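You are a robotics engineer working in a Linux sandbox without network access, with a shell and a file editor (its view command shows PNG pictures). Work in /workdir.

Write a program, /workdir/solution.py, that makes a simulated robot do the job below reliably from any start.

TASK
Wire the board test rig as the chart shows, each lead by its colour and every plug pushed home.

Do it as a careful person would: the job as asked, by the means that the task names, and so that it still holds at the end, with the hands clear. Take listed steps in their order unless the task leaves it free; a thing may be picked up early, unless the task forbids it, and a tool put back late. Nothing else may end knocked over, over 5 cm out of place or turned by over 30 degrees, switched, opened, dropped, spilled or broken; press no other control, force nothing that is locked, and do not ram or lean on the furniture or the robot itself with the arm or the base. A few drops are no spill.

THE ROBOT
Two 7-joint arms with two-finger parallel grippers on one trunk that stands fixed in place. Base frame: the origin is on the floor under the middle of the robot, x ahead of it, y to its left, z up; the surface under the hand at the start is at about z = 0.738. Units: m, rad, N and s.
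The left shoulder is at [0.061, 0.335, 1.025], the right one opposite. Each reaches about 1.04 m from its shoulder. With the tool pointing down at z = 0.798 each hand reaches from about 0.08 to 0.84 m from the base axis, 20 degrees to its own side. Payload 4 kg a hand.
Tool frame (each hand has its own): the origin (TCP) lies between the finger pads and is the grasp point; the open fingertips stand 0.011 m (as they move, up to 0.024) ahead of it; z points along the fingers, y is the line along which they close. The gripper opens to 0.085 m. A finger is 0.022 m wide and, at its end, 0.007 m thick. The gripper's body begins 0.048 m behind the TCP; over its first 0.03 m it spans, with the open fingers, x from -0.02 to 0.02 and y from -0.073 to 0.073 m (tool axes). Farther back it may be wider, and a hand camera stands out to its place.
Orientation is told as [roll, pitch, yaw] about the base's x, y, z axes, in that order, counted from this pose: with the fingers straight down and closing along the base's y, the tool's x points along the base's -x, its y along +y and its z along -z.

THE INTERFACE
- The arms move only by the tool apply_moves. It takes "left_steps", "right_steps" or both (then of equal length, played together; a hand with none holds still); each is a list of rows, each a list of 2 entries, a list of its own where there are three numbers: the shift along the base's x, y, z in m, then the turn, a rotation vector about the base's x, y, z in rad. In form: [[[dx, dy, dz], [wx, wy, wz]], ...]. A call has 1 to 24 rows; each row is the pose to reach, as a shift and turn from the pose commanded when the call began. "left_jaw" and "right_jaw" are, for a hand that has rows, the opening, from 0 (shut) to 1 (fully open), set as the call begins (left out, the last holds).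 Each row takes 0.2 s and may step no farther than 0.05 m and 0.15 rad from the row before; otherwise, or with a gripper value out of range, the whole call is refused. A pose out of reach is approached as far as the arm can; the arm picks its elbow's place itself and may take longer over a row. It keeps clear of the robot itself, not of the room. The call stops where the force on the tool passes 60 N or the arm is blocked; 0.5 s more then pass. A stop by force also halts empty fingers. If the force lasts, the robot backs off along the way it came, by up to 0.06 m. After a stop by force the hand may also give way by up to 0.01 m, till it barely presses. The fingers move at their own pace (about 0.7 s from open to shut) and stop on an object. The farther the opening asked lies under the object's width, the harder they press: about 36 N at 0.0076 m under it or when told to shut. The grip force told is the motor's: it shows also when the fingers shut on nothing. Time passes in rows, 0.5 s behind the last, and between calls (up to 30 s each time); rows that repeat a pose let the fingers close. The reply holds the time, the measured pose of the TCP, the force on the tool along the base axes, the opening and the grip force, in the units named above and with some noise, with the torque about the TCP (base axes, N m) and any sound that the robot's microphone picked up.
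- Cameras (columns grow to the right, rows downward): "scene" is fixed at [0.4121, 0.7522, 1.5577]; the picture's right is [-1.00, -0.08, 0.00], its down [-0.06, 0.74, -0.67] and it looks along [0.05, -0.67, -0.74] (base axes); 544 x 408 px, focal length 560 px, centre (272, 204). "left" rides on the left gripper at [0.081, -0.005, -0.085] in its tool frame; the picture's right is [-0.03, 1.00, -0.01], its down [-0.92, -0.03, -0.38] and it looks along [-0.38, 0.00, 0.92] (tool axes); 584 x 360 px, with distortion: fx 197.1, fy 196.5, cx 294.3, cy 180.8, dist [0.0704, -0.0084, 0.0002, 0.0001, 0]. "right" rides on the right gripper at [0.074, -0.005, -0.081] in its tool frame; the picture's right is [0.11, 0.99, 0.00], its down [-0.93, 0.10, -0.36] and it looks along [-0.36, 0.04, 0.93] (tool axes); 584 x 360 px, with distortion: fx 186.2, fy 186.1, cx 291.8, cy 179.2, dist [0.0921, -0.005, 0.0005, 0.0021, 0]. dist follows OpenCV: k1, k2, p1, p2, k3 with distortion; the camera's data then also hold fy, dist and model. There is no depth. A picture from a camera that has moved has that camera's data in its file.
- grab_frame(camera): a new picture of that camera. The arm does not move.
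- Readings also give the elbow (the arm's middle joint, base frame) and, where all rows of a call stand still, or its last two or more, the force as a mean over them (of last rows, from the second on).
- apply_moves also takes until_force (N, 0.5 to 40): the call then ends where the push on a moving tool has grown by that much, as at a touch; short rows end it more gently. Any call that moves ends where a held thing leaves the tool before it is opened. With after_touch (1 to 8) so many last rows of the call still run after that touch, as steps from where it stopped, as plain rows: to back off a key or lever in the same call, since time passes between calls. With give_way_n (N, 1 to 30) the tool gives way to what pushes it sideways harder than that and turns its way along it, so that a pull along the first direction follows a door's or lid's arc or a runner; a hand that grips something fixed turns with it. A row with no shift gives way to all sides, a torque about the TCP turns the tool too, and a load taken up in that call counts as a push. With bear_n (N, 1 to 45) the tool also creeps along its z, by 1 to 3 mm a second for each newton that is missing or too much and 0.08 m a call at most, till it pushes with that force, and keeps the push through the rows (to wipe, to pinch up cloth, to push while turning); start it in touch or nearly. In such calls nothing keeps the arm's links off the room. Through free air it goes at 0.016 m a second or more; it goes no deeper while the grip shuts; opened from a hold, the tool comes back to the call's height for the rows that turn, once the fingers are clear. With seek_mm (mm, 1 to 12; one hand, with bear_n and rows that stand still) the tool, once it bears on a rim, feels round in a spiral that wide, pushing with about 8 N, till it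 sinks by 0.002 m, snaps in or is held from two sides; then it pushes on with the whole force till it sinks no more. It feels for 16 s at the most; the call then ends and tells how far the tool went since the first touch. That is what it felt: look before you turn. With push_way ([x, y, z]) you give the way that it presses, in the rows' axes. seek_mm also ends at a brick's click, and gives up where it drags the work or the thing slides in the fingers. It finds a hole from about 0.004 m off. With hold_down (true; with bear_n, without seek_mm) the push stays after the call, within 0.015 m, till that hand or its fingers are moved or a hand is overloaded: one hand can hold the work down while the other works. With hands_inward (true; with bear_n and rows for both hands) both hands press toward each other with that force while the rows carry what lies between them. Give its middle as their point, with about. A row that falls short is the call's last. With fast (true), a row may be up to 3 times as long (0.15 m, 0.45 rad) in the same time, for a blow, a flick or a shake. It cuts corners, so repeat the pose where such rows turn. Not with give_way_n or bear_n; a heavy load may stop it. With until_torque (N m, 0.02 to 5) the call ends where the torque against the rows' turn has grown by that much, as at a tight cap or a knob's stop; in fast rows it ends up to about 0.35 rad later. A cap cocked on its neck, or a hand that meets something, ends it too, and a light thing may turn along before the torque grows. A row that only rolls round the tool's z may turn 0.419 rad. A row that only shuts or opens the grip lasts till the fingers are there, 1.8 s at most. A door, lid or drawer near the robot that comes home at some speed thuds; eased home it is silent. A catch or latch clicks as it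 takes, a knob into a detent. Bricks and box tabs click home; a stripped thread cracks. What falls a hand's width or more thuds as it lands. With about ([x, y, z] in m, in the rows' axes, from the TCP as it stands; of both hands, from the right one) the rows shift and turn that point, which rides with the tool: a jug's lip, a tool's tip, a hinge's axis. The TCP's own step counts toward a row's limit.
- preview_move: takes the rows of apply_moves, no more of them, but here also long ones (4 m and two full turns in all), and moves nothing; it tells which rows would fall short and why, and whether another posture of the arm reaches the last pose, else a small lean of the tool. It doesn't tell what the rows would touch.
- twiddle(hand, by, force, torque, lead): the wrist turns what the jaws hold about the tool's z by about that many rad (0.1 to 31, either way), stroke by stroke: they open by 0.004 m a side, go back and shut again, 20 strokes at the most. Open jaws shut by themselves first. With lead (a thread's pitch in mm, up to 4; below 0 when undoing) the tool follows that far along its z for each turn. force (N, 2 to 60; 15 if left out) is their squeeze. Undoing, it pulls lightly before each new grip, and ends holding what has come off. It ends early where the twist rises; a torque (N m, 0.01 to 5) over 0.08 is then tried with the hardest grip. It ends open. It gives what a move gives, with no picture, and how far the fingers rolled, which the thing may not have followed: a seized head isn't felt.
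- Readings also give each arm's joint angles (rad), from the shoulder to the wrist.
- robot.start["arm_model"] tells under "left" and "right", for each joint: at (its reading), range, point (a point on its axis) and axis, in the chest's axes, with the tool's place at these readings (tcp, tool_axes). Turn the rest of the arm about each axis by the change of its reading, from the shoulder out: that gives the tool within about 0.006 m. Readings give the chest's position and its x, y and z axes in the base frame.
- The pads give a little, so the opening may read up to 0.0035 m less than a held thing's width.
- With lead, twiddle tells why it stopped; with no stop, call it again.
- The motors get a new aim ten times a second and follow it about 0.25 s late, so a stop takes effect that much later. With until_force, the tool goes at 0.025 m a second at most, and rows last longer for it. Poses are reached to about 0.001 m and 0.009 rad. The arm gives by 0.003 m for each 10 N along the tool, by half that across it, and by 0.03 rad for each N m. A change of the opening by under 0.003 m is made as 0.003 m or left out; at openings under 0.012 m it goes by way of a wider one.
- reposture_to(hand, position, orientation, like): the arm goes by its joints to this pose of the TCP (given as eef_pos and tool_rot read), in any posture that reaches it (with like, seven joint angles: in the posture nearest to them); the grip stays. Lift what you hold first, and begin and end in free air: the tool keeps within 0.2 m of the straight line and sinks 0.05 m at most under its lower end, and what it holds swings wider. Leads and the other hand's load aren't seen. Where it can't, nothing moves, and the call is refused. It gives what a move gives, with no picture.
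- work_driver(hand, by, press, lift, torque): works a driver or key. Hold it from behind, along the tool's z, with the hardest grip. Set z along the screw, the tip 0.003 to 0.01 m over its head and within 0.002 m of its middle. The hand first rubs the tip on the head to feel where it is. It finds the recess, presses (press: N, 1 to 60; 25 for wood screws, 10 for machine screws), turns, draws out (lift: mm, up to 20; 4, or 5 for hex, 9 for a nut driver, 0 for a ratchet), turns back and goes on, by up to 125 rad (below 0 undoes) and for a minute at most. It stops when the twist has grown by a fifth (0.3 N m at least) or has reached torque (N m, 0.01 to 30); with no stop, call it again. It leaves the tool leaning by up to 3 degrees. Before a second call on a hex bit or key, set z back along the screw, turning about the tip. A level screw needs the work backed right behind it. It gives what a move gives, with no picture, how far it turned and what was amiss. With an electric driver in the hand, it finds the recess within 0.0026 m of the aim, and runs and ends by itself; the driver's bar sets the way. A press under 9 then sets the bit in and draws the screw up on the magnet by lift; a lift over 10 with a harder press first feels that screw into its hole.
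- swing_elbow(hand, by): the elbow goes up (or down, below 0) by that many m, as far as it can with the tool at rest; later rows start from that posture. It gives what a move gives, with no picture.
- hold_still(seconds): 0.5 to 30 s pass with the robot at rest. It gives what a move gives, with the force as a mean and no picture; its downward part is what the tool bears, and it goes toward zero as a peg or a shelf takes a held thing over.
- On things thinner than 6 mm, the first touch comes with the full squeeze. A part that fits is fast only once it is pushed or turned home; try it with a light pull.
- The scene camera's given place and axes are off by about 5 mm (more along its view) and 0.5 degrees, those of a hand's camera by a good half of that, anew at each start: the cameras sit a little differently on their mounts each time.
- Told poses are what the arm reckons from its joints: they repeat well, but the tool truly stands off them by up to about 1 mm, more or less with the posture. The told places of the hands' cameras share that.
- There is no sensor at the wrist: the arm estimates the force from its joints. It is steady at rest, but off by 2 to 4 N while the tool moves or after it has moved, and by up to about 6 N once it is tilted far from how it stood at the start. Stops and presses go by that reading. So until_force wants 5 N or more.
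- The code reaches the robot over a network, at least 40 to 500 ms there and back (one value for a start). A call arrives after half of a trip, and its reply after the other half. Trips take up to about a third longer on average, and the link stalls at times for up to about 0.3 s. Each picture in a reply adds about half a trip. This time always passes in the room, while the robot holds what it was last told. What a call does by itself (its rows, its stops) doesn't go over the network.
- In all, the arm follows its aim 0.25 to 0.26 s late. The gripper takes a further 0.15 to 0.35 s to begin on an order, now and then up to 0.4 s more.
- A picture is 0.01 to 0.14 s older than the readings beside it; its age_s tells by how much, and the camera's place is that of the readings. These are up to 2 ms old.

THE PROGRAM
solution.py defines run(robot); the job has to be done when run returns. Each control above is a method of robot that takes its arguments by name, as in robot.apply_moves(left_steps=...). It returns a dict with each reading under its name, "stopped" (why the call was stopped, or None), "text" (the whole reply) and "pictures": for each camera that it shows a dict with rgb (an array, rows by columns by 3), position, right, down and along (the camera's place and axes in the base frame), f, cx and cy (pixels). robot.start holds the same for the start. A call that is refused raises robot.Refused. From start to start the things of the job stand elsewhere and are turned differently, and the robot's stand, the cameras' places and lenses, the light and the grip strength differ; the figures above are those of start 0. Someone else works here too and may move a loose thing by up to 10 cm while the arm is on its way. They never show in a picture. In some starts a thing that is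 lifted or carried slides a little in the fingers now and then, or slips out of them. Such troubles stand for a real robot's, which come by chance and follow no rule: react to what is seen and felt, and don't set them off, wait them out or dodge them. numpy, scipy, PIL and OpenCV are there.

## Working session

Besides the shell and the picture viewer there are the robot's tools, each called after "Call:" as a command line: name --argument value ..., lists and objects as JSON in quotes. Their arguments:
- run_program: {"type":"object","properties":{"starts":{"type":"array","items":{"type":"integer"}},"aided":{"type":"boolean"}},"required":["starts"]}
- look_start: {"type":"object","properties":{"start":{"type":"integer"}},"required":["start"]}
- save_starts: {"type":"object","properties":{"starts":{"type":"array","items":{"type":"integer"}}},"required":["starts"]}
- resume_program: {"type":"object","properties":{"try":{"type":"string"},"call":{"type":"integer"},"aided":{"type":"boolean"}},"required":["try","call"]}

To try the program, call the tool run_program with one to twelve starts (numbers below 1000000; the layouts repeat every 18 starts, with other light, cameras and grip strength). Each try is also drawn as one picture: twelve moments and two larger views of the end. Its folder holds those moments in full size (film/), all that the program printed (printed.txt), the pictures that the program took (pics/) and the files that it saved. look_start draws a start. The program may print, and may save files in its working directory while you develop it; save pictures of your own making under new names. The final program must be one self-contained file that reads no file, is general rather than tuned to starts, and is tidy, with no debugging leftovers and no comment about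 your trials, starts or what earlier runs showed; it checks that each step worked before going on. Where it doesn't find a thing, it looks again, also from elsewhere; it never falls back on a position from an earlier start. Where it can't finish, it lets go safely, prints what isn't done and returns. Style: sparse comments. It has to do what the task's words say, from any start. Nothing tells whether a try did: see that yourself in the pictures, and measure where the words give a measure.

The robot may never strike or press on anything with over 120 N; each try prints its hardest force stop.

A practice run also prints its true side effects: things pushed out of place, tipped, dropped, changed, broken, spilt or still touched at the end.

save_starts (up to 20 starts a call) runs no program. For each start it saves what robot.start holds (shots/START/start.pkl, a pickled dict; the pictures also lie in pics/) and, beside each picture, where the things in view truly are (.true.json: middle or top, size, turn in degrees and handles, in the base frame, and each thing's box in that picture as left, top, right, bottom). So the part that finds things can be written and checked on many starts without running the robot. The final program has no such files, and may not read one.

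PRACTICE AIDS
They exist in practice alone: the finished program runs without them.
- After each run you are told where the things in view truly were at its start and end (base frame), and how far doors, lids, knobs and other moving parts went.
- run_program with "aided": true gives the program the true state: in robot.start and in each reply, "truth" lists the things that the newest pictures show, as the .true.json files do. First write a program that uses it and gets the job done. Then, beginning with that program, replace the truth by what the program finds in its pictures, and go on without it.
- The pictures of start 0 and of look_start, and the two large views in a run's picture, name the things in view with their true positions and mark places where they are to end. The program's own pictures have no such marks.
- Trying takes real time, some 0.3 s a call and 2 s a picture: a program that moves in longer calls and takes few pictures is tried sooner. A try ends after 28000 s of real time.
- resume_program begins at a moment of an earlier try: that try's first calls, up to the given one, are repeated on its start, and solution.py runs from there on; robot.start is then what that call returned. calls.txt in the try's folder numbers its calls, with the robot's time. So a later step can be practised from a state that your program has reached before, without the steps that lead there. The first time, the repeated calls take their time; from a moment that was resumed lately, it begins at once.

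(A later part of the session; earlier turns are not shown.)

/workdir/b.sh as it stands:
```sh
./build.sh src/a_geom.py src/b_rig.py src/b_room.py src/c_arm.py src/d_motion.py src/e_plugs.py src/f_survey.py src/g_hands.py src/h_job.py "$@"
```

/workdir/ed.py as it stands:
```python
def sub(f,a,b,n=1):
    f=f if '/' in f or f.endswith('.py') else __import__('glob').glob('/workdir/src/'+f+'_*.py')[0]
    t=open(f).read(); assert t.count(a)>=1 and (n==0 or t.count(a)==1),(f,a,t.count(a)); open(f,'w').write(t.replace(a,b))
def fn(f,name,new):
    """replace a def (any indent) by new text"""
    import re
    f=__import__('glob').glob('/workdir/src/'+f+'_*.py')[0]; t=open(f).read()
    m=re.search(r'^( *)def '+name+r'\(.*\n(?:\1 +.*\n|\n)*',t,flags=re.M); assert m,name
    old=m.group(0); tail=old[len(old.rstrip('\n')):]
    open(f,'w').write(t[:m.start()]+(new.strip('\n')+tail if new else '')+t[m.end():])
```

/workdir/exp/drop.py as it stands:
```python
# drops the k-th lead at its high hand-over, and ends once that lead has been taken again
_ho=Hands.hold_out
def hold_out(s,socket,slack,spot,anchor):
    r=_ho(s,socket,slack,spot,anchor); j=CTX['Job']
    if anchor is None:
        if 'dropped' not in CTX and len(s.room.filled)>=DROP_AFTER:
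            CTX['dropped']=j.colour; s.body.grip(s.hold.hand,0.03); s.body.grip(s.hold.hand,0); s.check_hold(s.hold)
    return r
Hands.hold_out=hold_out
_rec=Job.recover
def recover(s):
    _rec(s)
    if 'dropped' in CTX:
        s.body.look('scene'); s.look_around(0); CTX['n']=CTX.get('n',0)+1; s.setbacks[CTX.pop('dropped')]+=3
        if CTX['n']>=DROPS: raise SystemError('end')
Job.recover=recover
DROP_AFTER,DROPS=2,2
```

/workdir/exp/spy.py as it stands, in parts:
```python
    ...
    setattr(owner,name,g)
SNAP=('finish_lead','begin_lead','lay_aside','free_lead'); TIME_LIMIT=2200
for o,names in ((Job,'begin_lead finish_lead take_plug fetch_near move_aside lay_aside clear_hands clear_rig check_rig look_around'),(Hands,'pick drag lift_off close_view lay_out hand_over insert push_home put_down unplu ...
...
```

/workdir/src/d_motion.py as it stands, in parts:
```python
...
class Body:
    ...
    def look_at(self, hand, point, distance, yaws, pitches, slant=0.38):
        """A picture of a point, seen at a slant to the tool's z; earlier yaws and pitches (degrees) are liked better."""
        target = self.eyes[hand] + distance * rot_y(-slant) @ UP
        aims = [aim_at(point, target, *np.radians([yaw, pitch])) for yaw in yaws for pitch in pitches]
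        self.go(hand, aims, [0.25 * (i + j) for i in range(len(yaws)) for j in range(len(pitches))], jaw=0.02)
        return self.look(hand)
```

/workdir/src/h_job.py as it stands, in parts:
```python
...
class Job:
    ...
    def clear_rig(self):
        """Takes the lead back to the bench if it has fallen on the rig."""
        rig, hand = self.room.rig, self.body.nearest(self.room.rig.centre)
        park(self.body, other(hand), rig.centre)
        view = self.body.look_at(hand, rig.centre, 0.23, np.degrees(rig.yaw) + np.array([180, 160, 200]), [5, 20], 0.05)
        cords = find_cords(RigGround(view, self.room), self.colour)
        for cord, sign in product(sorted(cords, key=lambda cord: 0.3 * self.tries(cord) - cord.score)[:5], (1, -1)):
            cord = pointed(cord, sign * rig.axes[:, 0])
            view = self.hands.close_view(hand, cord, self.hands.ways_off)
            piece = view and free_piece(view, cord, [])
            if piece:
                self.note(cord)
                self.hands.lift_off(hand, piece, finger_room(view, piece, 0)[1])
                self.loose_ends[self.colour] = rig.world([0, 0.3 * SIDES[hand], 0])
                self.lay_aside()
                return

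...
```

```bash
cd /workdir && cat src/d_motion.py
```

```text
from c_arm import *

FULL_OPENING = 0.085
FINGER_END, FINGER_HALF, OPEN_TIPS = 0.0237, 0.011, 0.012 * UP
STORED = (0.53, 0.98, 0.45)  # from where on, and how high, instruments fill the bench's far left corner
SWING_ROWS = 6  # a hanging lead stays calm if the hand takes one full swing to start and to stop
GIVE = np.array([0.0002, 0.0002, 0.00055])  # m per N
# Spheres (x, y, z, radius) that cover the hand behind its fingertips, in the tool's axes.
HAND_SPHERES = np.array([
    [0, 0.018, -0.012, 0.012], [0, -0.018, -0.012, 0.012], [0, 0.035, -0.045, 0.02], [0, -0.035, -0.045, 0.02],
    [0, 0.05, -0.075, 0.022], [0, -0.05, -0.075, 0.022], [0, 0, -0.05, 0.02], [0, 0, -0.095, 0.04],
    [0, 0, -0.135, 0.045], [0, 0, -0.185, 0.047], [0, 0, -0.245, 0.05], [0, 0, -0.31, 0.06],
    [0.084, 0, -0.097, 0.024], [0.055, 0.025, -0.16, 0.028], [0.055, -0.025, -0.16, 0.028], [-0.05, 0, -0.1, 0.022]])
ARM_RADII = np.concatenate([HAND_SPHERES[:, 3], [0.05, 0.05, 0.055, 0.075, 0.07, 0.065, 0.065, 0.07]])

Plan = namedtuple("Plan", "cost hand index path posture way")


def other(hand):
    return HANDS[1 - HANDS.index(hand)]


def aim_axes(aim):
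    """Tool axes of aims given as (x, y, z, yaw, pitch, roll); with pitch over 0 the camera is uppermost."""
    aim = np.asarray(aim)
    turn = Rotation.from_euler("ZXY", aim.reshape(-1, 6)[:, [3, 5, 4]])
    return turn.as_matrix().reshape(aim.shape[:-1] + (3, 3)) @ DOWN


def angles_of(axes, near_yaw):
    yaw, roll, pitch = Rotation.from_matrix(axes @ DOWN).as_euler("ZXY")
    return near_yaw + wrap(yaw - near_yaw), pitch, roll


def aim_at(point, held, yaw, pitch=0.0, roll=0.0):
    """The aim that brings a point given in the tool's axes to a point in the room."""
    aim = np.array([*point, yaw, pitch, roll])
    return shifted(aim, -aim_axes(aim) @ held)


def shifted(aim, by):
    return np.asarray(aim) + [*by, 0, 0, 0]


def raised(aim, height):
    return shifted(aim, height * UP)


def box_distance(points, half):
    d = np.abs(points) - half
    return np.linalg.norm(np.maximum(d, 0), axis=-1) + np.minimum(d.max(-1), 0)


def spheres(points, tool):
    hand = points[:, 7, None] + HAND_SPHERES[:, :3] @ tool.transpose(0, 2, 1)
    share = np.array([0.25, 0.5, 0.75, 1])[:, None]
    links = [points[:, a, None] + (points[:, b] - points[:, a])[:, None] * share for a, b in ((5, 3), (3, 1))]
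    return np.concatenate([hand] + links, 1)


class Room:
    """What the arms keep clear of. The bench's frame lies at its near right corner, the chart's at its foot."""

    def __init__(self, rig, bench, chart):
        self.rig, self.bench, self.chart = rig, bench, chart
        self.filled, self.pale, self.rig_top = {}, None, None

    def follow_rig(self, view, least_score=0.68):
        """Takes the rig's pose from a picture if it has been moved; tells the pose that the picture shows, if any."""
        score, seen = self.rig_top.locate(view, self.rig)
        if score < least_score:
            return None
        if np.linalg.norm(seen.world(MODULE_BOX) - self.rig.world(MODULE_BOX), axis=1).max() > 0.005:
            self.rig = seen
        return seen

    def on_bench(self, points):
        """How far points are inside the edges of the bench's top."""
        local = self.bench.local(points)[..., :2]
        return np.minimum(local, [BENCH_DEPTH, BENCH_WIDTH] - local).min(-1)

    def from_board(self, points):
        return box_distance(self.rig.local(points)[..., :2], BOARD_BOX[1, :2])

    def distance(self, points):
        rig = self.rig
        local = rig.local(points)
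        gaps = [points[..., 2] - rig.table, box_distance(local + [0, 0, 0.05], [0.103, 0.173, 0.05])]
        for name in self.filled:
            gaps.append(box_distance(points - rig.socket(name), [0, 0, 0.035]) - 0.007)
        x, y, z = np.moveaxis(self.chart.local(points), -1, 0)
        face = z * np.sin(CHART_LEAN) - x * np.cos(CHART_LEAN)
        gaps.append(np.maximum.reduce([face, np.abs(y) - CHART_WIDTH / 2, z - 0.27]) - 0.012)
        x, y, z = np.moveaxis(self.bench.local(points), -1, 0)
        gaps.append(y - np.interp(z, [0.3, 0.5], [0.008, 0.03]))
        gaps.append(np.maximum.reduce([STORED[0] - x, STORED[1] - y, z - STORED[2]]))
        gaps.append(np.hypot(points[..., 0] + 0.03, points[..., 1]) - 0.06)
        return np.minimum.reduce(gaps)


class Body:
    """The robot's two arms: where they are aimed, and how they get elsewhere."""

    def __init__(self, robot, start):
        self.robot, self.state, self.room, self.heard = robot, start, None, ""
        self.arms = {h: Arm(start["arm_model"][h], start["chest position"]) for h in HANDS}
        self.mounts = {h: np.zeros(6) for h in HANDS}
        self.told, self.aims, self.eyes = {}, {h: np.zeros(6) for h in HANDS}, {}
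        for hand in HANDS:
            self.resync(hand)
            pos, axes = self.pose(hand)
            self.eyes[hand] = (start["pictures"][hand]["position"] - pos) @ axes

    def call(self, control, **arguments):
        try:
            self.state = getattr(self.robot, control)(**arguments)
        except self.robot.Refused as refusal:
            raise Trouble("a move was refused: %s" % refusal)
        self.heard += str(self.state.get("heard") or "")

    def pose(self, hand):
        turn = Rotation.from_euler("xyz", self.state[hand + "_tool_rot"]).as_matrix()
        return np.array(self.state[hand + "_eef_pos"]), turn @ DOWN

    def joints(self, hand):
        return np.array(self.state[hand + "_joint angles"])

    def width(self, hand):
        return self.state[hand + "_width"]

    def force(self, hand):
        return np.array(self.state[hand + "_wrist_force"])

    def span(self, hand, points):
        """How far out from this hand's shoulder points lie."""
        return np.linalg.norm((points - self.arms[hand].shoulder)[..., :2], axis=-1)

    def spare_reach(self, hand, aims):
        """How much farther out the wrist could go than it is at these aims."""
        arm = self.arms[hand]
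        return arm.upper + arm.fore - np.linalg.norm(aims[..., :3] - arm.hand * aim_axes(aims)[..., 2] - arm.shoulder, axis=-1)

    def nearest(self, point):
        return min(HANDS, key=lambda hand: self.span(hand, point))

    def resync(self, hand):
        pos, axes = self.told[hand] = self.pose(hand)
        self.aims[hand] = np.array([*pos, *angles_of(axes, self.aims[hand][3])])

    def look(self, camera):
        view = View(self.robot.grab_frame(camera=camera)["pictures"][camera])
        if camera in HANDS:
            view = corrected(view, self.mounts[camera])
            view.tool, view.width = self.pose(camera), self.width(camera)
        return view

    def move(self, hand, *aims, step=0.04, jaw=None, swinging=False, **options):
        """Goes straight from aim to aim; tells whether the hand got there unstopped."""
        rows, last = [], self.aims[hand]
        for aim in aims:
            d = np.asarray(aim) - last
            count = int(max(np.linalg.norm(d[:3]) / step, np.hypot(abs(d[3]) + abs(d[4]), d[5]) / 0.145)) + 1
            rows += [last + d * (i + 1) / count for i in range(count)]
            last = rows[-1]
        if swinging:
            rows = [self.aims[hand]] * (SWING_ROWS - 1) + rows + [last] * (SWING_ROWS - 1)
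            rows = [np.mean(rows[i:i + SWING_ROWS], 0) for i in range(len(rows) - SWING_ROWS + 1)]
        if jaw is not None:
            options[hand + "_jaw"] = min(jaw / FULL_OPENING, 1.0)
        for chunk in np.array_split(rows, -(-len(rows) // 24)):
            pos, axes = self.told[hand]
            steps = [[(row[:3] - pos).tolist(), rotvec(aim_axes(row) @ axes.T).tolist()] for row in chunk]
            self.call("apply_moves", **{hand + "_steps": steps}, **options)
            self.aims[hand], self.told[hand] = chunk[-1], (chunk[-1][:3], aim_axes(chunk[-1]))
            if self.state["stopped"] or "out of reach" in self.state["text"]:
                for halted in HANDS if self.state["stopped"] else [hand]:
                    self.resync(halted)
                return False
        if len(rows) > 3 and np.linalg.norm(self.force(hand)) < 6:
            # In free air the hand comes to rest where the robot really aims it.
            aim = self.aims[hand] = shifted(last, 0.4 * (self.pose(hand)[0] - last[:3]))
            self.told[hand] = aim[:3], aim_axes(aim)
        return True

    def travel(self, hand, *aims, **options):
        if not self.move(hand, *aims, **options):
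            raise Trouble("the %s hand didn't get there: %s" % (hand, self.state["stopped"] or "out of reach"))

    def shift(self, hand, by, **options):
        return self.move(hand, shifted(self.aims[hand], by), **options)

    def relax(self, hand):
        """Aims the hand where it is."""
        self.shift(hand, self.pose(hand)[0] - self.aims[hand][:3], step=0.005)

    def unload(self, hand):
        """Takes back what the arm has given under a push."""
        self.resync(hand)
        if np.linalg.norm(self.force(hand)) > 6:
            self.shift(hand, self.force(hand) * GIVE)
            self.resync(hand)

    def grip(self, hand, opening):
        self.shift(hand, [0, 0, 0], jaw=opening)

    def risk(self, hand, q, rival=None):
        """A cost for each posture: small in the open, infinite where it would touch or pass a joint's end."""
        arm = self.arms[hand]
        points, hinges, tool = arm.forward(q)
        centres = spheres(points, tool)
        gaps = self.room.distance(centres) - ARM_RADII
        near_hand, near_room = gaps[:, :16].min(1), gaps[:, 16:].min(1)
        near_arm = (box_distance(centres[:, :16] - arm.shoulder, [0, 0, 0.15]) - ARM_RADII[:16]).min(1) - 0.09
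        if rival is not False:
            rival = self.joints(other(hand)) if rival is None else rival
            others = spheres(*self.arms[other(hand)].forward(rival[None])[::2])[0]
            squares = (centres ** 2).sum(-1)[..., None] + (others ** 2).sum(-1) - 2 * centres @ others.T
            apart = np.sqrt(np.abs(squares)) - ARM_RADII - ARM_RADII[:, None]
            near_arm = np.minimum(near_arm, apart.min((1, 2)) - 0.015)
        # With the upper arm upright, the elbow may swing to any side.
        margins = np.array([near_hand / 0.015, near_room / 0.06, near_arm / 0.04, arm.slack(q) / 0.2, q[:, 3] / 0.6, np.abs(q[:, 1]) / 0.25])
        cost = [1, 1.5, 1, 1, 1, 3 if hand == "right" else 0.5] @ np.maximum(1 - margins, 0)
        return np.where(margins.min(0) < 0, np.inf, cost + 0.5 * hinges[:, 3, 2] ** 4 + 0.04 * q[:, 0] ** 2)

    def simulate_leg(self, hand, q, begin, end, grace, rival):
        """As simulate, for one straight move; its first steps of grace may be risky."""
        arm, d, worst, travel = self.arms[hand], end - begin, np.zeros(len(q)), np.zeros(len(q))
        counts = np.ceil(np.maximum(np.linalg.norm(d[:, :3], axis=1) / 0.04, np.linalg.norm(d[:, 3:], axis=1) / 0.2))
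        for i in range(1, int(counts.max(initial=0)) + 1):
            live = np.flatnonzero(np.isfinite(worst) & (counts >= i))
            if not len(live):
                break
            aims = begin[live] + d[live] * (i / counts[live, None])
            new, reached = arm.settle(q[live], aims[:, :3], aim_axes(aims))
            jump = np.abs(new - q[live]).max(1)
            cost = np.where(reached & (jump < 0.7), self.risk(hand, new, rival) + 4 * np.maximum(jump - 0.35, 0), np.inf)
            worst[live] = np.maximum(worst[live], np.where(grace[live] >= i, np.minimum(cost, 3), cost))
            travel[live] += jump
            q[live] = new
        return q, worst, travel

    def simulate(self, hand, q, paths, rival=None):
        """Where the arm's joints end up along each path of aims, the worst risk on it, and their travel."""
        q, worst, travel = q.copy(), np.where(self.spare_reach(hand, paths).min(1) > -0.005, 0, np.inf), np.zeros(len(q))
        grace = 2 * (np.isinf(self.risk(hand, q, rival)) | (q[:, 3] < 0.25))
        for begin, end in zip(paths.swapaxes(0, 1), paths.swapaxes(0, 1)[1:]):
            live = np.flatnonzero(np.isfinite(worst))
            _, firsts, same = np.unique(np.hstack([q, end])[live], axis=0, return_index=True, return_inverse=True)
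            some = live[firsts]
            ends, risks, travels = self.simulate_leg(hand, q[some], begin[some], end[some], (grace * (travel == 0))[some], rival)
            q[live], worst[live], travel[live] = ends[same], np.maximum(worst[live], risks[same]), travel[live] + travels[same]
        return q, worst, travel

    def sweep(self, hand, aims):
        """The places that the arm is going to pass along these aims."""
        arm, postures = self.arms[hand], [self.joints(hand)[None]]
        for aim in np.linspace([self.aims[hand], *aims[:-1]], aims, 14, axis=1).reshape(-1, 1, 6):
            postures.append(arm.settle(postures[-1], aim[:, :3], aim_axes(aim))[0])
        return cKDTree(spheres(*arm.forward(np.concatenate(postures))[::2]).reshape(-1, 3))

    def approaches(self, hand, aim):
        """Ways from the present aim to another: straight or over the top, turning either way round."""
        now, ways = self.aims[hand], []
        turn = wrap(aim[3] - now[3])
        for yaw in (now[3] + turn, now[3] + turn - np.copysign(2 * np.pi, turn)):
            end = np.array([*aim[:3], yaw, *aim[4:]])
            far = np.linalg.norm(end[:2] - now[:2]) > 0.06 or abs(yaw - now[3]) > 0.6
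            height = self.room.rig.top + 0.13 if far else 0
            ways.append([now] + [raised(a, max(height - a[2], 0)) for a in (now, end)] + [end])
        return np.array(ways)

    def ease(self, hand, aim):
        """The least risk of any posture at this aim, the other arm left aside."""
        return self.risk(hand, self.arms[hand].inverse(aim[:3], aim_axes(aim)), False).min(initial=np.inf)

    def plan(self, hand, paths, costs, rival=None):
        """Ranks the ways to take up and follow one of the paths, if need be in another posture."""
        arm, now = self.arms[hand], self.joints(hand)
        paths = np.array(paths, float)
        firsts, which = np.unique(paths[:, 0], axis=0, return_inverse=True)

        def ranked(starts):
            options = [(i, *start) for k, *start in starts if np.isfinite(start[2]) for i in np.flatnonzero(which == k)]
            if not options:
                return []
            index, postures, ways, efforts = zip(*options)
            _, risks, travels = self.simulate(hand, np.array(postures), paths[list(index)], rival)
            totals = np.take(costs, index) + efforts + risks + 0.05 * travels
            return [Plan(totals[i], hand, index[i], paths[index[i]], postures[i], ways[i])
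                    for i in np.argsort(totals) if np.isfinite(totals[i])]

        ways = np.concatenate([self.approaches(hand, aim) for aim in firsts])
        ends, risks, travels = self.simulate(hand, np.tile(now, (len(ways), 1)), ways)
        plans = ranked([(i // 2, ends[i], ways[i], 0.5 * risks[i] + 0.08 * travels[i]) for i in range(len(ways))])
        if not (plans and plans[0].cost < min(costs) + 1.4):
            postures = [arm.inverse(aim[:3], aim_axes(aim)) for aim in firsts]
            plans += ranked([(k, q, None, 0.9 + 0.5 * risk + 0.2 * np.abs(q - now).max())
                             for k, some in enumerate(postures) for q, risk in zip(some, self.risk(hand, some))])
        return plans

    def joint_route(self, hand, goal):
        """Postures to pass on the way to another, such that the hand stays high and clear."""
        arm, now = self.arms[hand], self.joints(hand)
        ends = arm.forward(np.array([now, goal]))[0][:, 7]
        rng = np.random.default_rng(0)
        vias = (now + goal) / 2 + rng.normal(size=(150, 7)) * np.linspace(0, 1, 150)[:, None] * [1, 0.6, 1, 0.6, 1, 1, 0.5]
        share = np.linspace(0, 1, 13)[1:, None, None]
        q = np.concatenate([now + (vias - now) * share, vias + (goal - vias) * share])
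        flat = q.reshape(-1, 7)
        points, _, tool = arm.forward(flat)
        from_ends = np.linalg.norm(points[:, 7, None] - ends, axis=-1)
        floor = np.minimum((ends[:, 2] - 0.012 + 0.5 * from_ends).min(1), self.room.rig.top + 0.12)
        wide = (points[:, 7, 2] < floor) | (points[:, 7, 0] < 0.2) | (np.abs(points[:, 5:, 1]).max(1) > 0.65)
        risks = np.where(wide, np.inf, self.risk(hand, flat)).reshape(q.shape[:2]).max(0)
        totals = risks + 0.3 * (np.abs(vias - now).max(1) + np.abs(goal - vias).max(1)) + np.linspace(0, 0.3, 150)
        best = totals.argmin()
        if not np.isfinite(totals[best]):
            return None
        track = np.concatenate([ends[:1], points[:, 7].reshape(len(q), -1, 3)[:, best]])
        stops = [0]
        while stops[-1] < len(q):
            a = stops[-1]
            b = len(q) if best == 0 or a >= len(share) else len(share)
            while b > a + 1 and (np.linalg.norm(track[a:b + 1] - np.linspace(track[a], track[b], b + 1 - a), axis=1).max() > 0.12
                                 or track[a:b + 1, 2].min() < min(track[a, 2], track[b, 2]) - 0.03):
                b -= 1
            stops.append(b)
        return q[np.array(stops[1:]) - 1, best]

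    def take_up(self, plan, jaw):
        """Brings the arm to a plan's first aim in the plan's posture."""
        hand, aim = plan.hand, plan.path[0]
        if plan.way is not None:
            self.travel(hand, *plan.way[1:], jaw=jaw)
        else:
            route = self.joint_route(hand, plan.posture)
            if route is None:
                return False
            self.grip(hand, jaw)
            points, _, tools = self.arms[hand].forward(route)
            points[-1, 7], tools[-1] = aim[:3], aim_axes(aim)
            for q, pos, axes in zip(route, points[:, 7], tools):
                self.call("reposture_to", hand=hand, position=pos.tolist(), like=q.tolist(),
                          orientation=Rotation.from_matrix(axes @ DOWN).as_euler("xyz").tolist())
                self.resync(hand)
                if self.state["stopped"]:
                    raise Trouble("the %s arm was stopped on its way" % hand)
        self.aims[hand], self.told[hand] = aim.copy(), (aim[:3], aim_axes(aim))
        return True

    def start_best(self, plans, jaw=None):
        for plan in sorted(plans, key=lambda plan: plan.cost)[:60]:
            if self.take_up(plan, jaw):
                return plan
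        raise Trouble("no arm can get there")

    def go(self, hand, aims, costs, jaw=None):
        """Goes to the best of several aims."""
        return self.start_best(self.plan(hand, np.array(aims)[:, None], costs), jaw)

    def choose(self, hand, paths, costs, rival=None):
        """The index of the best path that goes on from the present aim and posture."""
        paths = np.array([[self.aims[hand], *path] for path in paths])
        _, risks, travels = self.simulate(hand, np.tile(self.joints(hand), (len(paths), 1)), paths, rival)
        totals = costs + risks + 0.05 * travels
        if not np.isfinite(totals.min()):
            raise Trouble("the %s arm finds no clear way on" % hand)
        return totals.argmin()

    def look_at(self, hand, point, distance, yaws, pitches, slant=0.38):
        """A picture of a point, seen at a slant to the tool's z; earlier yaws and pitches (degrees) are liked better."""
        target = self.eyes[hand] + distance * rot_y(-slant) @ UP
        aims = [aim_at(point, target, *np.radians([yaw, pitch])) for yaw in yaws for pitch in pitches]
        self.go(hand, aims, [0.25 * (i + j) for i in range(len(yaws)) for j in range(len(pitches))], jaw=0.02)
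        return self.look(hand)
```

```bash
cd /workdir && cat src/b_room.py src/f_survey.py rg.py
```

```text
from b_rig import *

BENCH_DEPTH, BENCH_WIDTH = 0.79, 1.24
CHART_WIDTH, CHART_HEIGHT, CHART_DEPTH, CHART_LEAN = 0.42, 0.265, 0.195, np.radians(30)
# The chart draws the rig: scale, and the place of the rig's middle, up its face and to the left.
CHART_SCALE, CHART_MIDDLE = np.array([1.107, 1.075]), np.array([0.142, 0.0])
INKS = {"red": (190, 55, 55), "black": (45, 48, 55), "yellow": (210, 190, 55), "green": (55, 145, 85), "blue": (55, 90, 185)}
BANANA_SOCKETS = [name for name, socket in SOCKETS.items() if socket[2] in (RED, BLACK)]
MODULE_BOX = np.array([[-0.1, -0.17, -RIG_HEIGHT], [0.1, 0.17, 0]])
BOARD_BOX = np.array([[-0.11, -0.18, -RIG_HEIGHT], [0.11, 0.18, 0.012 - RIG_HEIGHT]])


def hits_box(frame, box, origin, rays, margin):
    origin, rays = frame.local(origin), rays @ frame.axes + 1e-9
    near, far = (box[0] - margin - origin) / rays, (box[1] + margin - origin) / rays
    return np.minimum(near, far).max(-1).clip(0) < np.maximum(near, far).min(-1)


def past_rig(view, rig, rays):
    return ~hits_box(rig, MODULE_BOX, view.pos, rays, 0.003) & ~hits_box(rig, BOARD_BOX, view.pos, rays, 0.003)


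def wood_colour(view, rig):
    """The log colour of the bench beside the rig, if the picture shows enough of it."""
    rays = view.all_rays()
    x, y, _ = np.abs(rig.local(view.on_plane(rays, rig.table))).transpose(2, 0, 1)
    beside = view.past_fingers(rays) & past_rig(view, rig, rays) & (x < 0.14) & (y > 0.2) & (y < 0.4)
    return log_colour(np.median(view.rgb[beside], 0)) if beside.sum() > 500 else None


def pale_tint(views, rig):
    """The log colour of the regulator's top against the wood."""
    top, tints = plane_grid(rig.world([0.059, -0.006, 0]), 0.035, 0.06, 0.004), []
    for view in views:
        (rgb, seen), wood = view.sample(top), wood_colour(view, rig)
        seen &= view.past_fingers(top - view.pos)
        if seen.mean() > 0.5 and wood is not None:
            tints.append(log_colour(np.percentile(rgb[seen], 70, axis=0)) - wood)
    if not tints:
        raise Trouble("the bench doesn't show beside the rig")
    return np.median(tints, 0)


def find_bench(views, rig):
    """The frame at the bench's near right corner, from the edges of its top."""
    step, best, images = 0.006, (0.0, None), []
    depth, width = round(BENCH_DEPTH / step), round(BENCH_WIDTH / step)
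    for view in views:
        rays, wood = view.all_rays(), wood_colour(view, rig)
        if wood is not None:
            clear = view.past_fingers(rays) & past_rig(view, rig, rays)
            images.append((view, np.where(clear[..., None], log_colour(cv2.blur(view.rgb, (3, 3))) - wood, np.nan)))
    for yaw in np.radians(np.arange(-30, 31, 1.0)):
        grid = plane_grid(rig.world([0, 0, -RIG_HEIGHT]) + 0.125 * rot_z(yaw)[:, 0], 0.54, 0.85, step, yaw)
        edges = np.zeros((2, 2) + grid.shape[:2], np.float32)
        looks = np.ones((2, 1) + grid.shape[:2], np.float32)
        for view, image in images:
            colour, seen = view.sample(grid, image)
            wooden = np.exp(-(colour ** 2) @ np.float32([2, 20, 20]))
            for axis in (0, 1):
                jump = np.sqrt((np.roll(colour, 1, axis) - np.roll(colour, -1, axis)) ** 2 @ np.float32([1, 4, 4]))
                looks[axis] += seen & np.isfinite(jump)
                for end, inward in enumerate((-3, 3)):
                    edges[axis, end] += np.nan_to_num(np.clip(jump - 0.06, 0, 0.2) * seen * np.roll(wooden, inward, axis))
        edges /= looks
        rows, columns = edges[0].cumsum(2), edges[1].cumsum(1)
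        rows, columns = rows[:, :, width:] - rows[:, :, :-width], columns[:, depth:] - columns[:, :-depth]
        score = rows[0, :-depth] + 0.5 * rows[1, depth:] + columns[0, :, :-width] + columns[1, :, width:]
        at = np.unravel_index(score.argmax(), score.shape)
        if score[at] > best[0]:
            best = (score[at], Frame(*grid[at], yaw))
    if best[1] is None:
        raise Trouble("the bench's edges don't show")
    return best[1]


def chart_dots():
    """Where the chart marks the banana sockets, in the frame at the middle of its foot."""
    up, left = (np.array([SOCKETS[name][0] for name in BANANA_SOCKETS]) / 1000 * CHART_SCALE + CHART_MIDDLE).T
    return np.column_stack([up * np.sin(CHART_LEAN), left, up * np.cos(CHART_LEAN)])


def find_chart(views, rig, bench):
    """The chart's frame, from the pattern of its dots."""
    images = []
    for view in views:
        paper = np.log(view.rgb.min(-1) + np.float32(12))
        blobs = cv2.GaussianBlur(paper, (0, 0), 6) - cv2.GaussianBlur(paper, (0, 0), 2)
        images.append(np.clip(blobs, 0, 0.4) * view.past_fingers(view.all_rays()))

    def score(places, yaw):
        points = places.reshape(-1, 1, 3) + chart_dots() @ rot_z(yaw).T
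        return np.sqrt(sum(np.multiply(*view.sample(points, image)) for view, image in zip(views, images))).mean(1)

    places = plane_grid(rig.world([0, 0, -RIG_HEIGHT]) + 0.22 * bench.axes[:, 0], 0.14, 0.25, 0.005, bench.yaw).reshape(-1, 3)
    yaws = bench.yaw + np.radians(np.arange(-30, 31, 2.0))
    scores = np.array([score(places, yaw) for yaw in yaws])
    turn, at = np.unravel_index(scores.argmax(), scores.shape)
    start = np.array([*places[at, :2], yaws[turn]])
    x, y, yaw = minimize(lambda p: -score(np.array([*p[:2], rig.table]), p[2])[0], start, method="Nelder-Mead", options={
        "initial_simplex": start + np.vstack([np.zeros(3), np.diag([0.003, 0.003, 0.02])])}).x
    return Frame(x, y, rig.table, yaw)


def read_chart(views, chart):
    """The two sockets of each lead, or None where the chart can't be made out."""
    dots = chart.world(chart_dots())
    ring = np.array([[np.sin(CHART_LEAN) * np.sin(a), np.cos(a), np.cos(CHART_LEAN) * np.sin(a)]
                     for a in np.linspace(0, 2 * np.pi, 16, endpoint=False)]) @ chart.axes.T
    total, count = 0, 0
    for view in views:
        ink, paper = [view.sample(dots[:, None] + radius * ring) for radius in (0.003, 0.013)]
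        seen = paper[1].all(1) & view.past_fingers(dots[:, None] + 0.013 * ring - view.pos).all(1)
        total += seen[:, None] * (log_colour(ink[0].mean(1)) - log_colour(np.percentile(paper[0], 70, axis=1)))
        count += seen[:, None]
    if not np.all(count):
        return None
    inks = np.repeat(log_colour(list(INKS.values())) - log_colour([195] * 3), 2, 0)
    tints = total / np.maximum(np.linalg.norm(total, axis=1, keepdims=True), 0.4 * count)
    likeness = tints @ inks.T / np.linalg.norm(inks, axis=1)
    order = linear_sum_assignment(-likeness.T)[1]
    if likeness[order, range(len(order))].min() < 0.8:
        return None
    wiring = {colour: [BANANA_SOCKETS[i] for i in pair] for colour, pair in zip(INKS, order.reshape(-1, 2))}
    return {**wiring, "grey": ["DC OUT", "DC IN"], "white": ["FLASHER USB", "JIG USB"]}
from e_plugs import *

CAMERAS = ("scene", *HANDS)
SIDES = {"left": 1, "right": -1}
GIVING_YAW = {"left": 1.5 * np.pi, "right": 0.5 * np.pi}


def park(body, hand, busy, sweep=None):
    """Takes an arm up and away from where the other one is going to reach, and out of its sweep."""
    now, height = body.aims[hand], body.room.rig.top + 0.22
    lane = np.linspace(body.arms[other(hand)].shoulder[:2], busy[:2], 12)

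    def crowding(postures):
        centres = spheres(*body.arms[hand].forward(np.array(postures))[::2])
        gaps = np.linalg.norm(centres[..., None, :2] - lane, axis=-1).min(-1) - ARM_RADII
        swept = 0 if sweep is None else np.maximum(0.125 + ARM_RADII - sweep.query(centres)[0], 0).max(1)
        return 12 * np.maximum(0.31 - gaps[:, :16].min(1), 0) + 30 * np.maximum(0.19 - gaps.min(1), 0) + 120 * swept

    if crowding([body.joints(hand)])[0] > 0.25 or now[2] < height - 0.08:
        places = [now[:2]] + [[x, SIDES[hand] * y] for x in (0.2, 0.28, 0.38, 0.5, 0.62) for y in (0.24, 0.32, 0.4, 0.48, 0.56)]
        aims = np.array([[[*place, height, yaw, 0, 0]] for place in places for yaw in (now[3], GIVING_YAW[hand])])
        plans = body.plan(hand, aims, np.zeros(len(aims)))
        extras = crowding([plan.posture for plan in plans]) if plans else []
        body.start_best([plan._replace(cost=plan.cost + extra) for plan, extra in zip(plans, extras)])


def settle_rig(rig, views):
    """The rig's pose and the cameras' mounts from the rings in (hand, view) pairs, and the views that show them."""
    guesses = [rig] + [guess for score, guess in (spot_rig(view) for _, view in views[2::3]) if score > 0.6]
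    rig = max(guesses, key=lambda guess: sum(len(find_rings(view, guess, 0.016)) for _, view in views[1::2]))
    mounts = {hand: np.zeros(6) for hand in HANDS}
    for reach in (0.016, 0.004):
        shots = [(hand, view, find_rings(corrected(view, mounts[hand]), rig, reach)) for hand, view in views]
        shots = [shot for shot in shots if len(shot[2]) >= 4]
        if any(sum(shot[0] == hand for shot in shots) < 2 for hand in HANDS):
            raise Trouble("the rig's sockets don't show")
        rig, mounts, _ = adjust(rig, shots)
    return rig, mounts, [corrected(view, mounts[hand]) for hand, view, _ in shots]


def sight_rig(body):
    """The rig's rough pose; the hands go up and apart if they hide it."""
    for x, y, z in ((0.4, 0.25, 1.1), (0.3, 0.2, 1.12), (0.5, 0.3, 1.14), (0.5, 0.2, 1.1)):
        score, rig = max((spot_rig(body.look(camera)) for camera in CAMERAS), key=lambda found: found[0])
        if score > 0.7:
            return rig
        for hand in sorted(HANDS, key=lambda hand: SIDES[hand] * body.aims[hand][1]):
            body.travel(hand, [x, SIDES[hand] * y, z, body.aims[hand][3], 0, 0])
    raise Trouble("the rig isn't in sight")


def measure_room(body, rig):
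    """Measures rig and bench, and calibrates the hands' cameras on the rig."""
    body.mounts = {hand: np.zeros(6) for hand in HANDS}
    wall = min(-0.48, body.state["right_elbow"][1] - 0.12, body.aims["right"][1] - 0.13)
    room = body.room = Room(rig, Frame(0, wall, rig.table, 0), Frame(*rig.centre[:2] + [0.13, 0], rig.table, 0))
    views, around = [], [(hand, body.look(hand)) for hand in HANDS]
    for hand in sorted(HANDS, key=lambda hand: abs(body.aims[hand][1] - rig.centre[1])):
        park(body, other(hand), rig.centre)
        around.append((other(hand), body.look(other(hand))))
        for distance, yaws, pitches in ((0.25, [0, 20, 40], [-25, -10]), (0.22, [85, 60, 110], [15, 0, -15]),
                                        (0.2, [175, 150, 200], [25, 35]), (0.32, [175, 150, 200], [35, 45])):
            try:
                views.append((hand, body.look_at(hand, rig.centre, distance, yaws, pitches)))
            except Trouble as trouble:
                print("Skipping a view of the rig: %s." % trouble)
    room.rig, body.mounts, clear = settle_rig(rig, views)
    room.pale, room.rig_top = pale_tint(clear, room.rig), RigTop(clear, room.rig)
    room.bench = find_bench([corrected(view, body.mounts[hand]) for hand, view in around + views], room.rig)


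def consult_chart(body):
    room, views = body.room, []
    hand = min(HANDS, key=lambda hand: abs(body.aims[hand][1] - room.rig.centre[1]))
    for offset, distance in (((0.15, -0.05, -0.03), 0.27), ((0.18, -0.08, 0.03), 0.3), ((0.1, 0, -0.03), 0.3),
                             ((0.2, 0.02, 0.06), 0.3), ((0.08, -0.12, -0.03), 0.25)):
        views.append(body.look_at(hand, room.rig.centre + room.bench.axes @ offset, distance, [180, 160, 200], [60, 50]))
        chart = find_chart(views, room.rig, room.bench)
        wiring = read_chart(views, chart)
        if wiring:
            room.chart = chart
            return wiring
    raise Trouble("the chart can't be read")


def survey(body):
    """Gets to know the room; tells the two sockets of each lead."""
    for _ in range(3):
        try:
            measure_room(body, sight_rig(body))
            return consult_chart(body)
        except Trouble as trouble:
            print("Looking again, as %s." % trouble)
    return None
# rg.py run start:n,n : RigGround contrast + found cords
from dev import *
from e_plugs import *
ims=[]
for a in sys.argv[2:]:
    s,ns=a.split(':'); room,V,d=load(sys.argv[1]+'_start'+s)
    rig=Rig(*[v for v in V if v.tag!='survey' and v.rig][0].rig)
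    cl=[corrected(v,d['mounts'][v.camera]) for v in V if v.tag=='survey' and v.camera!='scene'][:-1]
    cl=[v for v in cl if len(find_rings(v,rig,0.004))>=4 and v.width<0.03]; room.pale,room.rig_top=d['pale'],RigTop(cl,rig)
    for n in ns.split(','):
        v=[v for v in V if v.n<=int(n) and v.camera!='scene'][-1]; room.rig=Rig(*v.rig); g=RigGround(v,room); G=plane_grid(room.rig.centre,0.11,0.18,0.0012,room.rig.yaw)[::-1,::-1]
        c,seen=g.sample(G); l=c/TINT_WEIGHTS-0.7*room.pale*(np.linalg.norm(c,axis=-1,keepdims=True)>0.25); L=l[...,0]+4.9; gg=L+l[...,2]/3-l[...,1]/2
        b=(np.exp(np.stack([L-2*l[...,2]/3,gg,gg+l[...,1]],-1))*seen[...,None]).clip(0,255).astype(np.uint8); A=v.sample(G)[0][...,::-1].copy()
        for p in find_cords(g,v.colour):
            q=room.rig.local(p.centre); cv2.circle(b,(int((0.18-q[1])/0.0012),int((0.11-q[0])/0.0012)),6,(255,0,255) if finger_room(g,p,0.08)[0]<0.065 else (0,255,255))
        cv2.putText(A,'%s %d %s'%(s,v.n,v.colour),(2,12),0,0.45,(0,255,255)); ims.append(np.hstack([A,b]))
grid(ims,2)
```

```bash
cd /workdir && cat > tmp/e.py <<'EOF'
from ed import *
sub('h','view = self.body.look_at(hand, rig.centre, 0.23, np.degrees(rig.yaw) + np.array([180, 160, 200]), [5, 20], 0.05)',
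        'view = self.body.look_at(hand, rig.centre, 0.24, np.degrees(rig.yaw) + np.array([180, 160, 200]), [10, 25], 0.17)')
EOF
PYTHONPATH=. python3 tmp/e.py; sed -i 's/TIME_LIMIT=2200/TIME_LIMIT=2800/' exp/spy.py; cat mm.sh; bash mm.sh 1 2>&1 | tail -30 | cut -c1-220
```

```text
(timeout 560 python3 md.py $1 0 1 2 3 4 5 6 7 8 > tmp/m1.txt 2>&1 & timeout 560 python3 md.py $1 9 10 11 12 13 14 15 16 17 > tmp/m2.txt 2>&1; wait); cat tmp/m1.txt tmp/m2.txt | sed 's/array//g; s/Setback with the//; s/  */ /g' | grep -v "^ *$" | awk "!s[\$0]++" | cut -c1-250 | head -24
0 961s r8; 1 1019s r23; 2 976s r8; 3 968s r11; 4 1009s r17; 5 1002s r19; nopick red [0.3 0.35 0.74] 139 {None: 55} [((0, 'j3'), 80), ((1, 'j3'), 72)] [ 0.51 -0.24 0.97 1.61 0.09 0. ]
6 1006s r16; 7 1035s r25; nopick black [ 0.61 -0.34 0.74] 10 {'room19': 16, None: 39} [((1, 'room5'), 104)] [0.67 0.15 0.97 4.52 0.09 0. ]
8 986s r13; 9 993s r18; nopick black [ 0.57 -0.13 0.74] 16 {'room19': 18, None: 35} [((1, 'room5'), 96)] [0.51 0.36 0.97 4.83 0.09 0. ]
10 978s r6; 11 1008s r15; 12 998s r12; 13 986s r10; 14 993s r14; 15 959s r6; 16 980s r16; 17 1027s r19; 
```

```bash
cd /workdir && bash b.sh exp/spy.py exp/drop.py && wc -l solution.py
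```

```text
2098 solution.py
```

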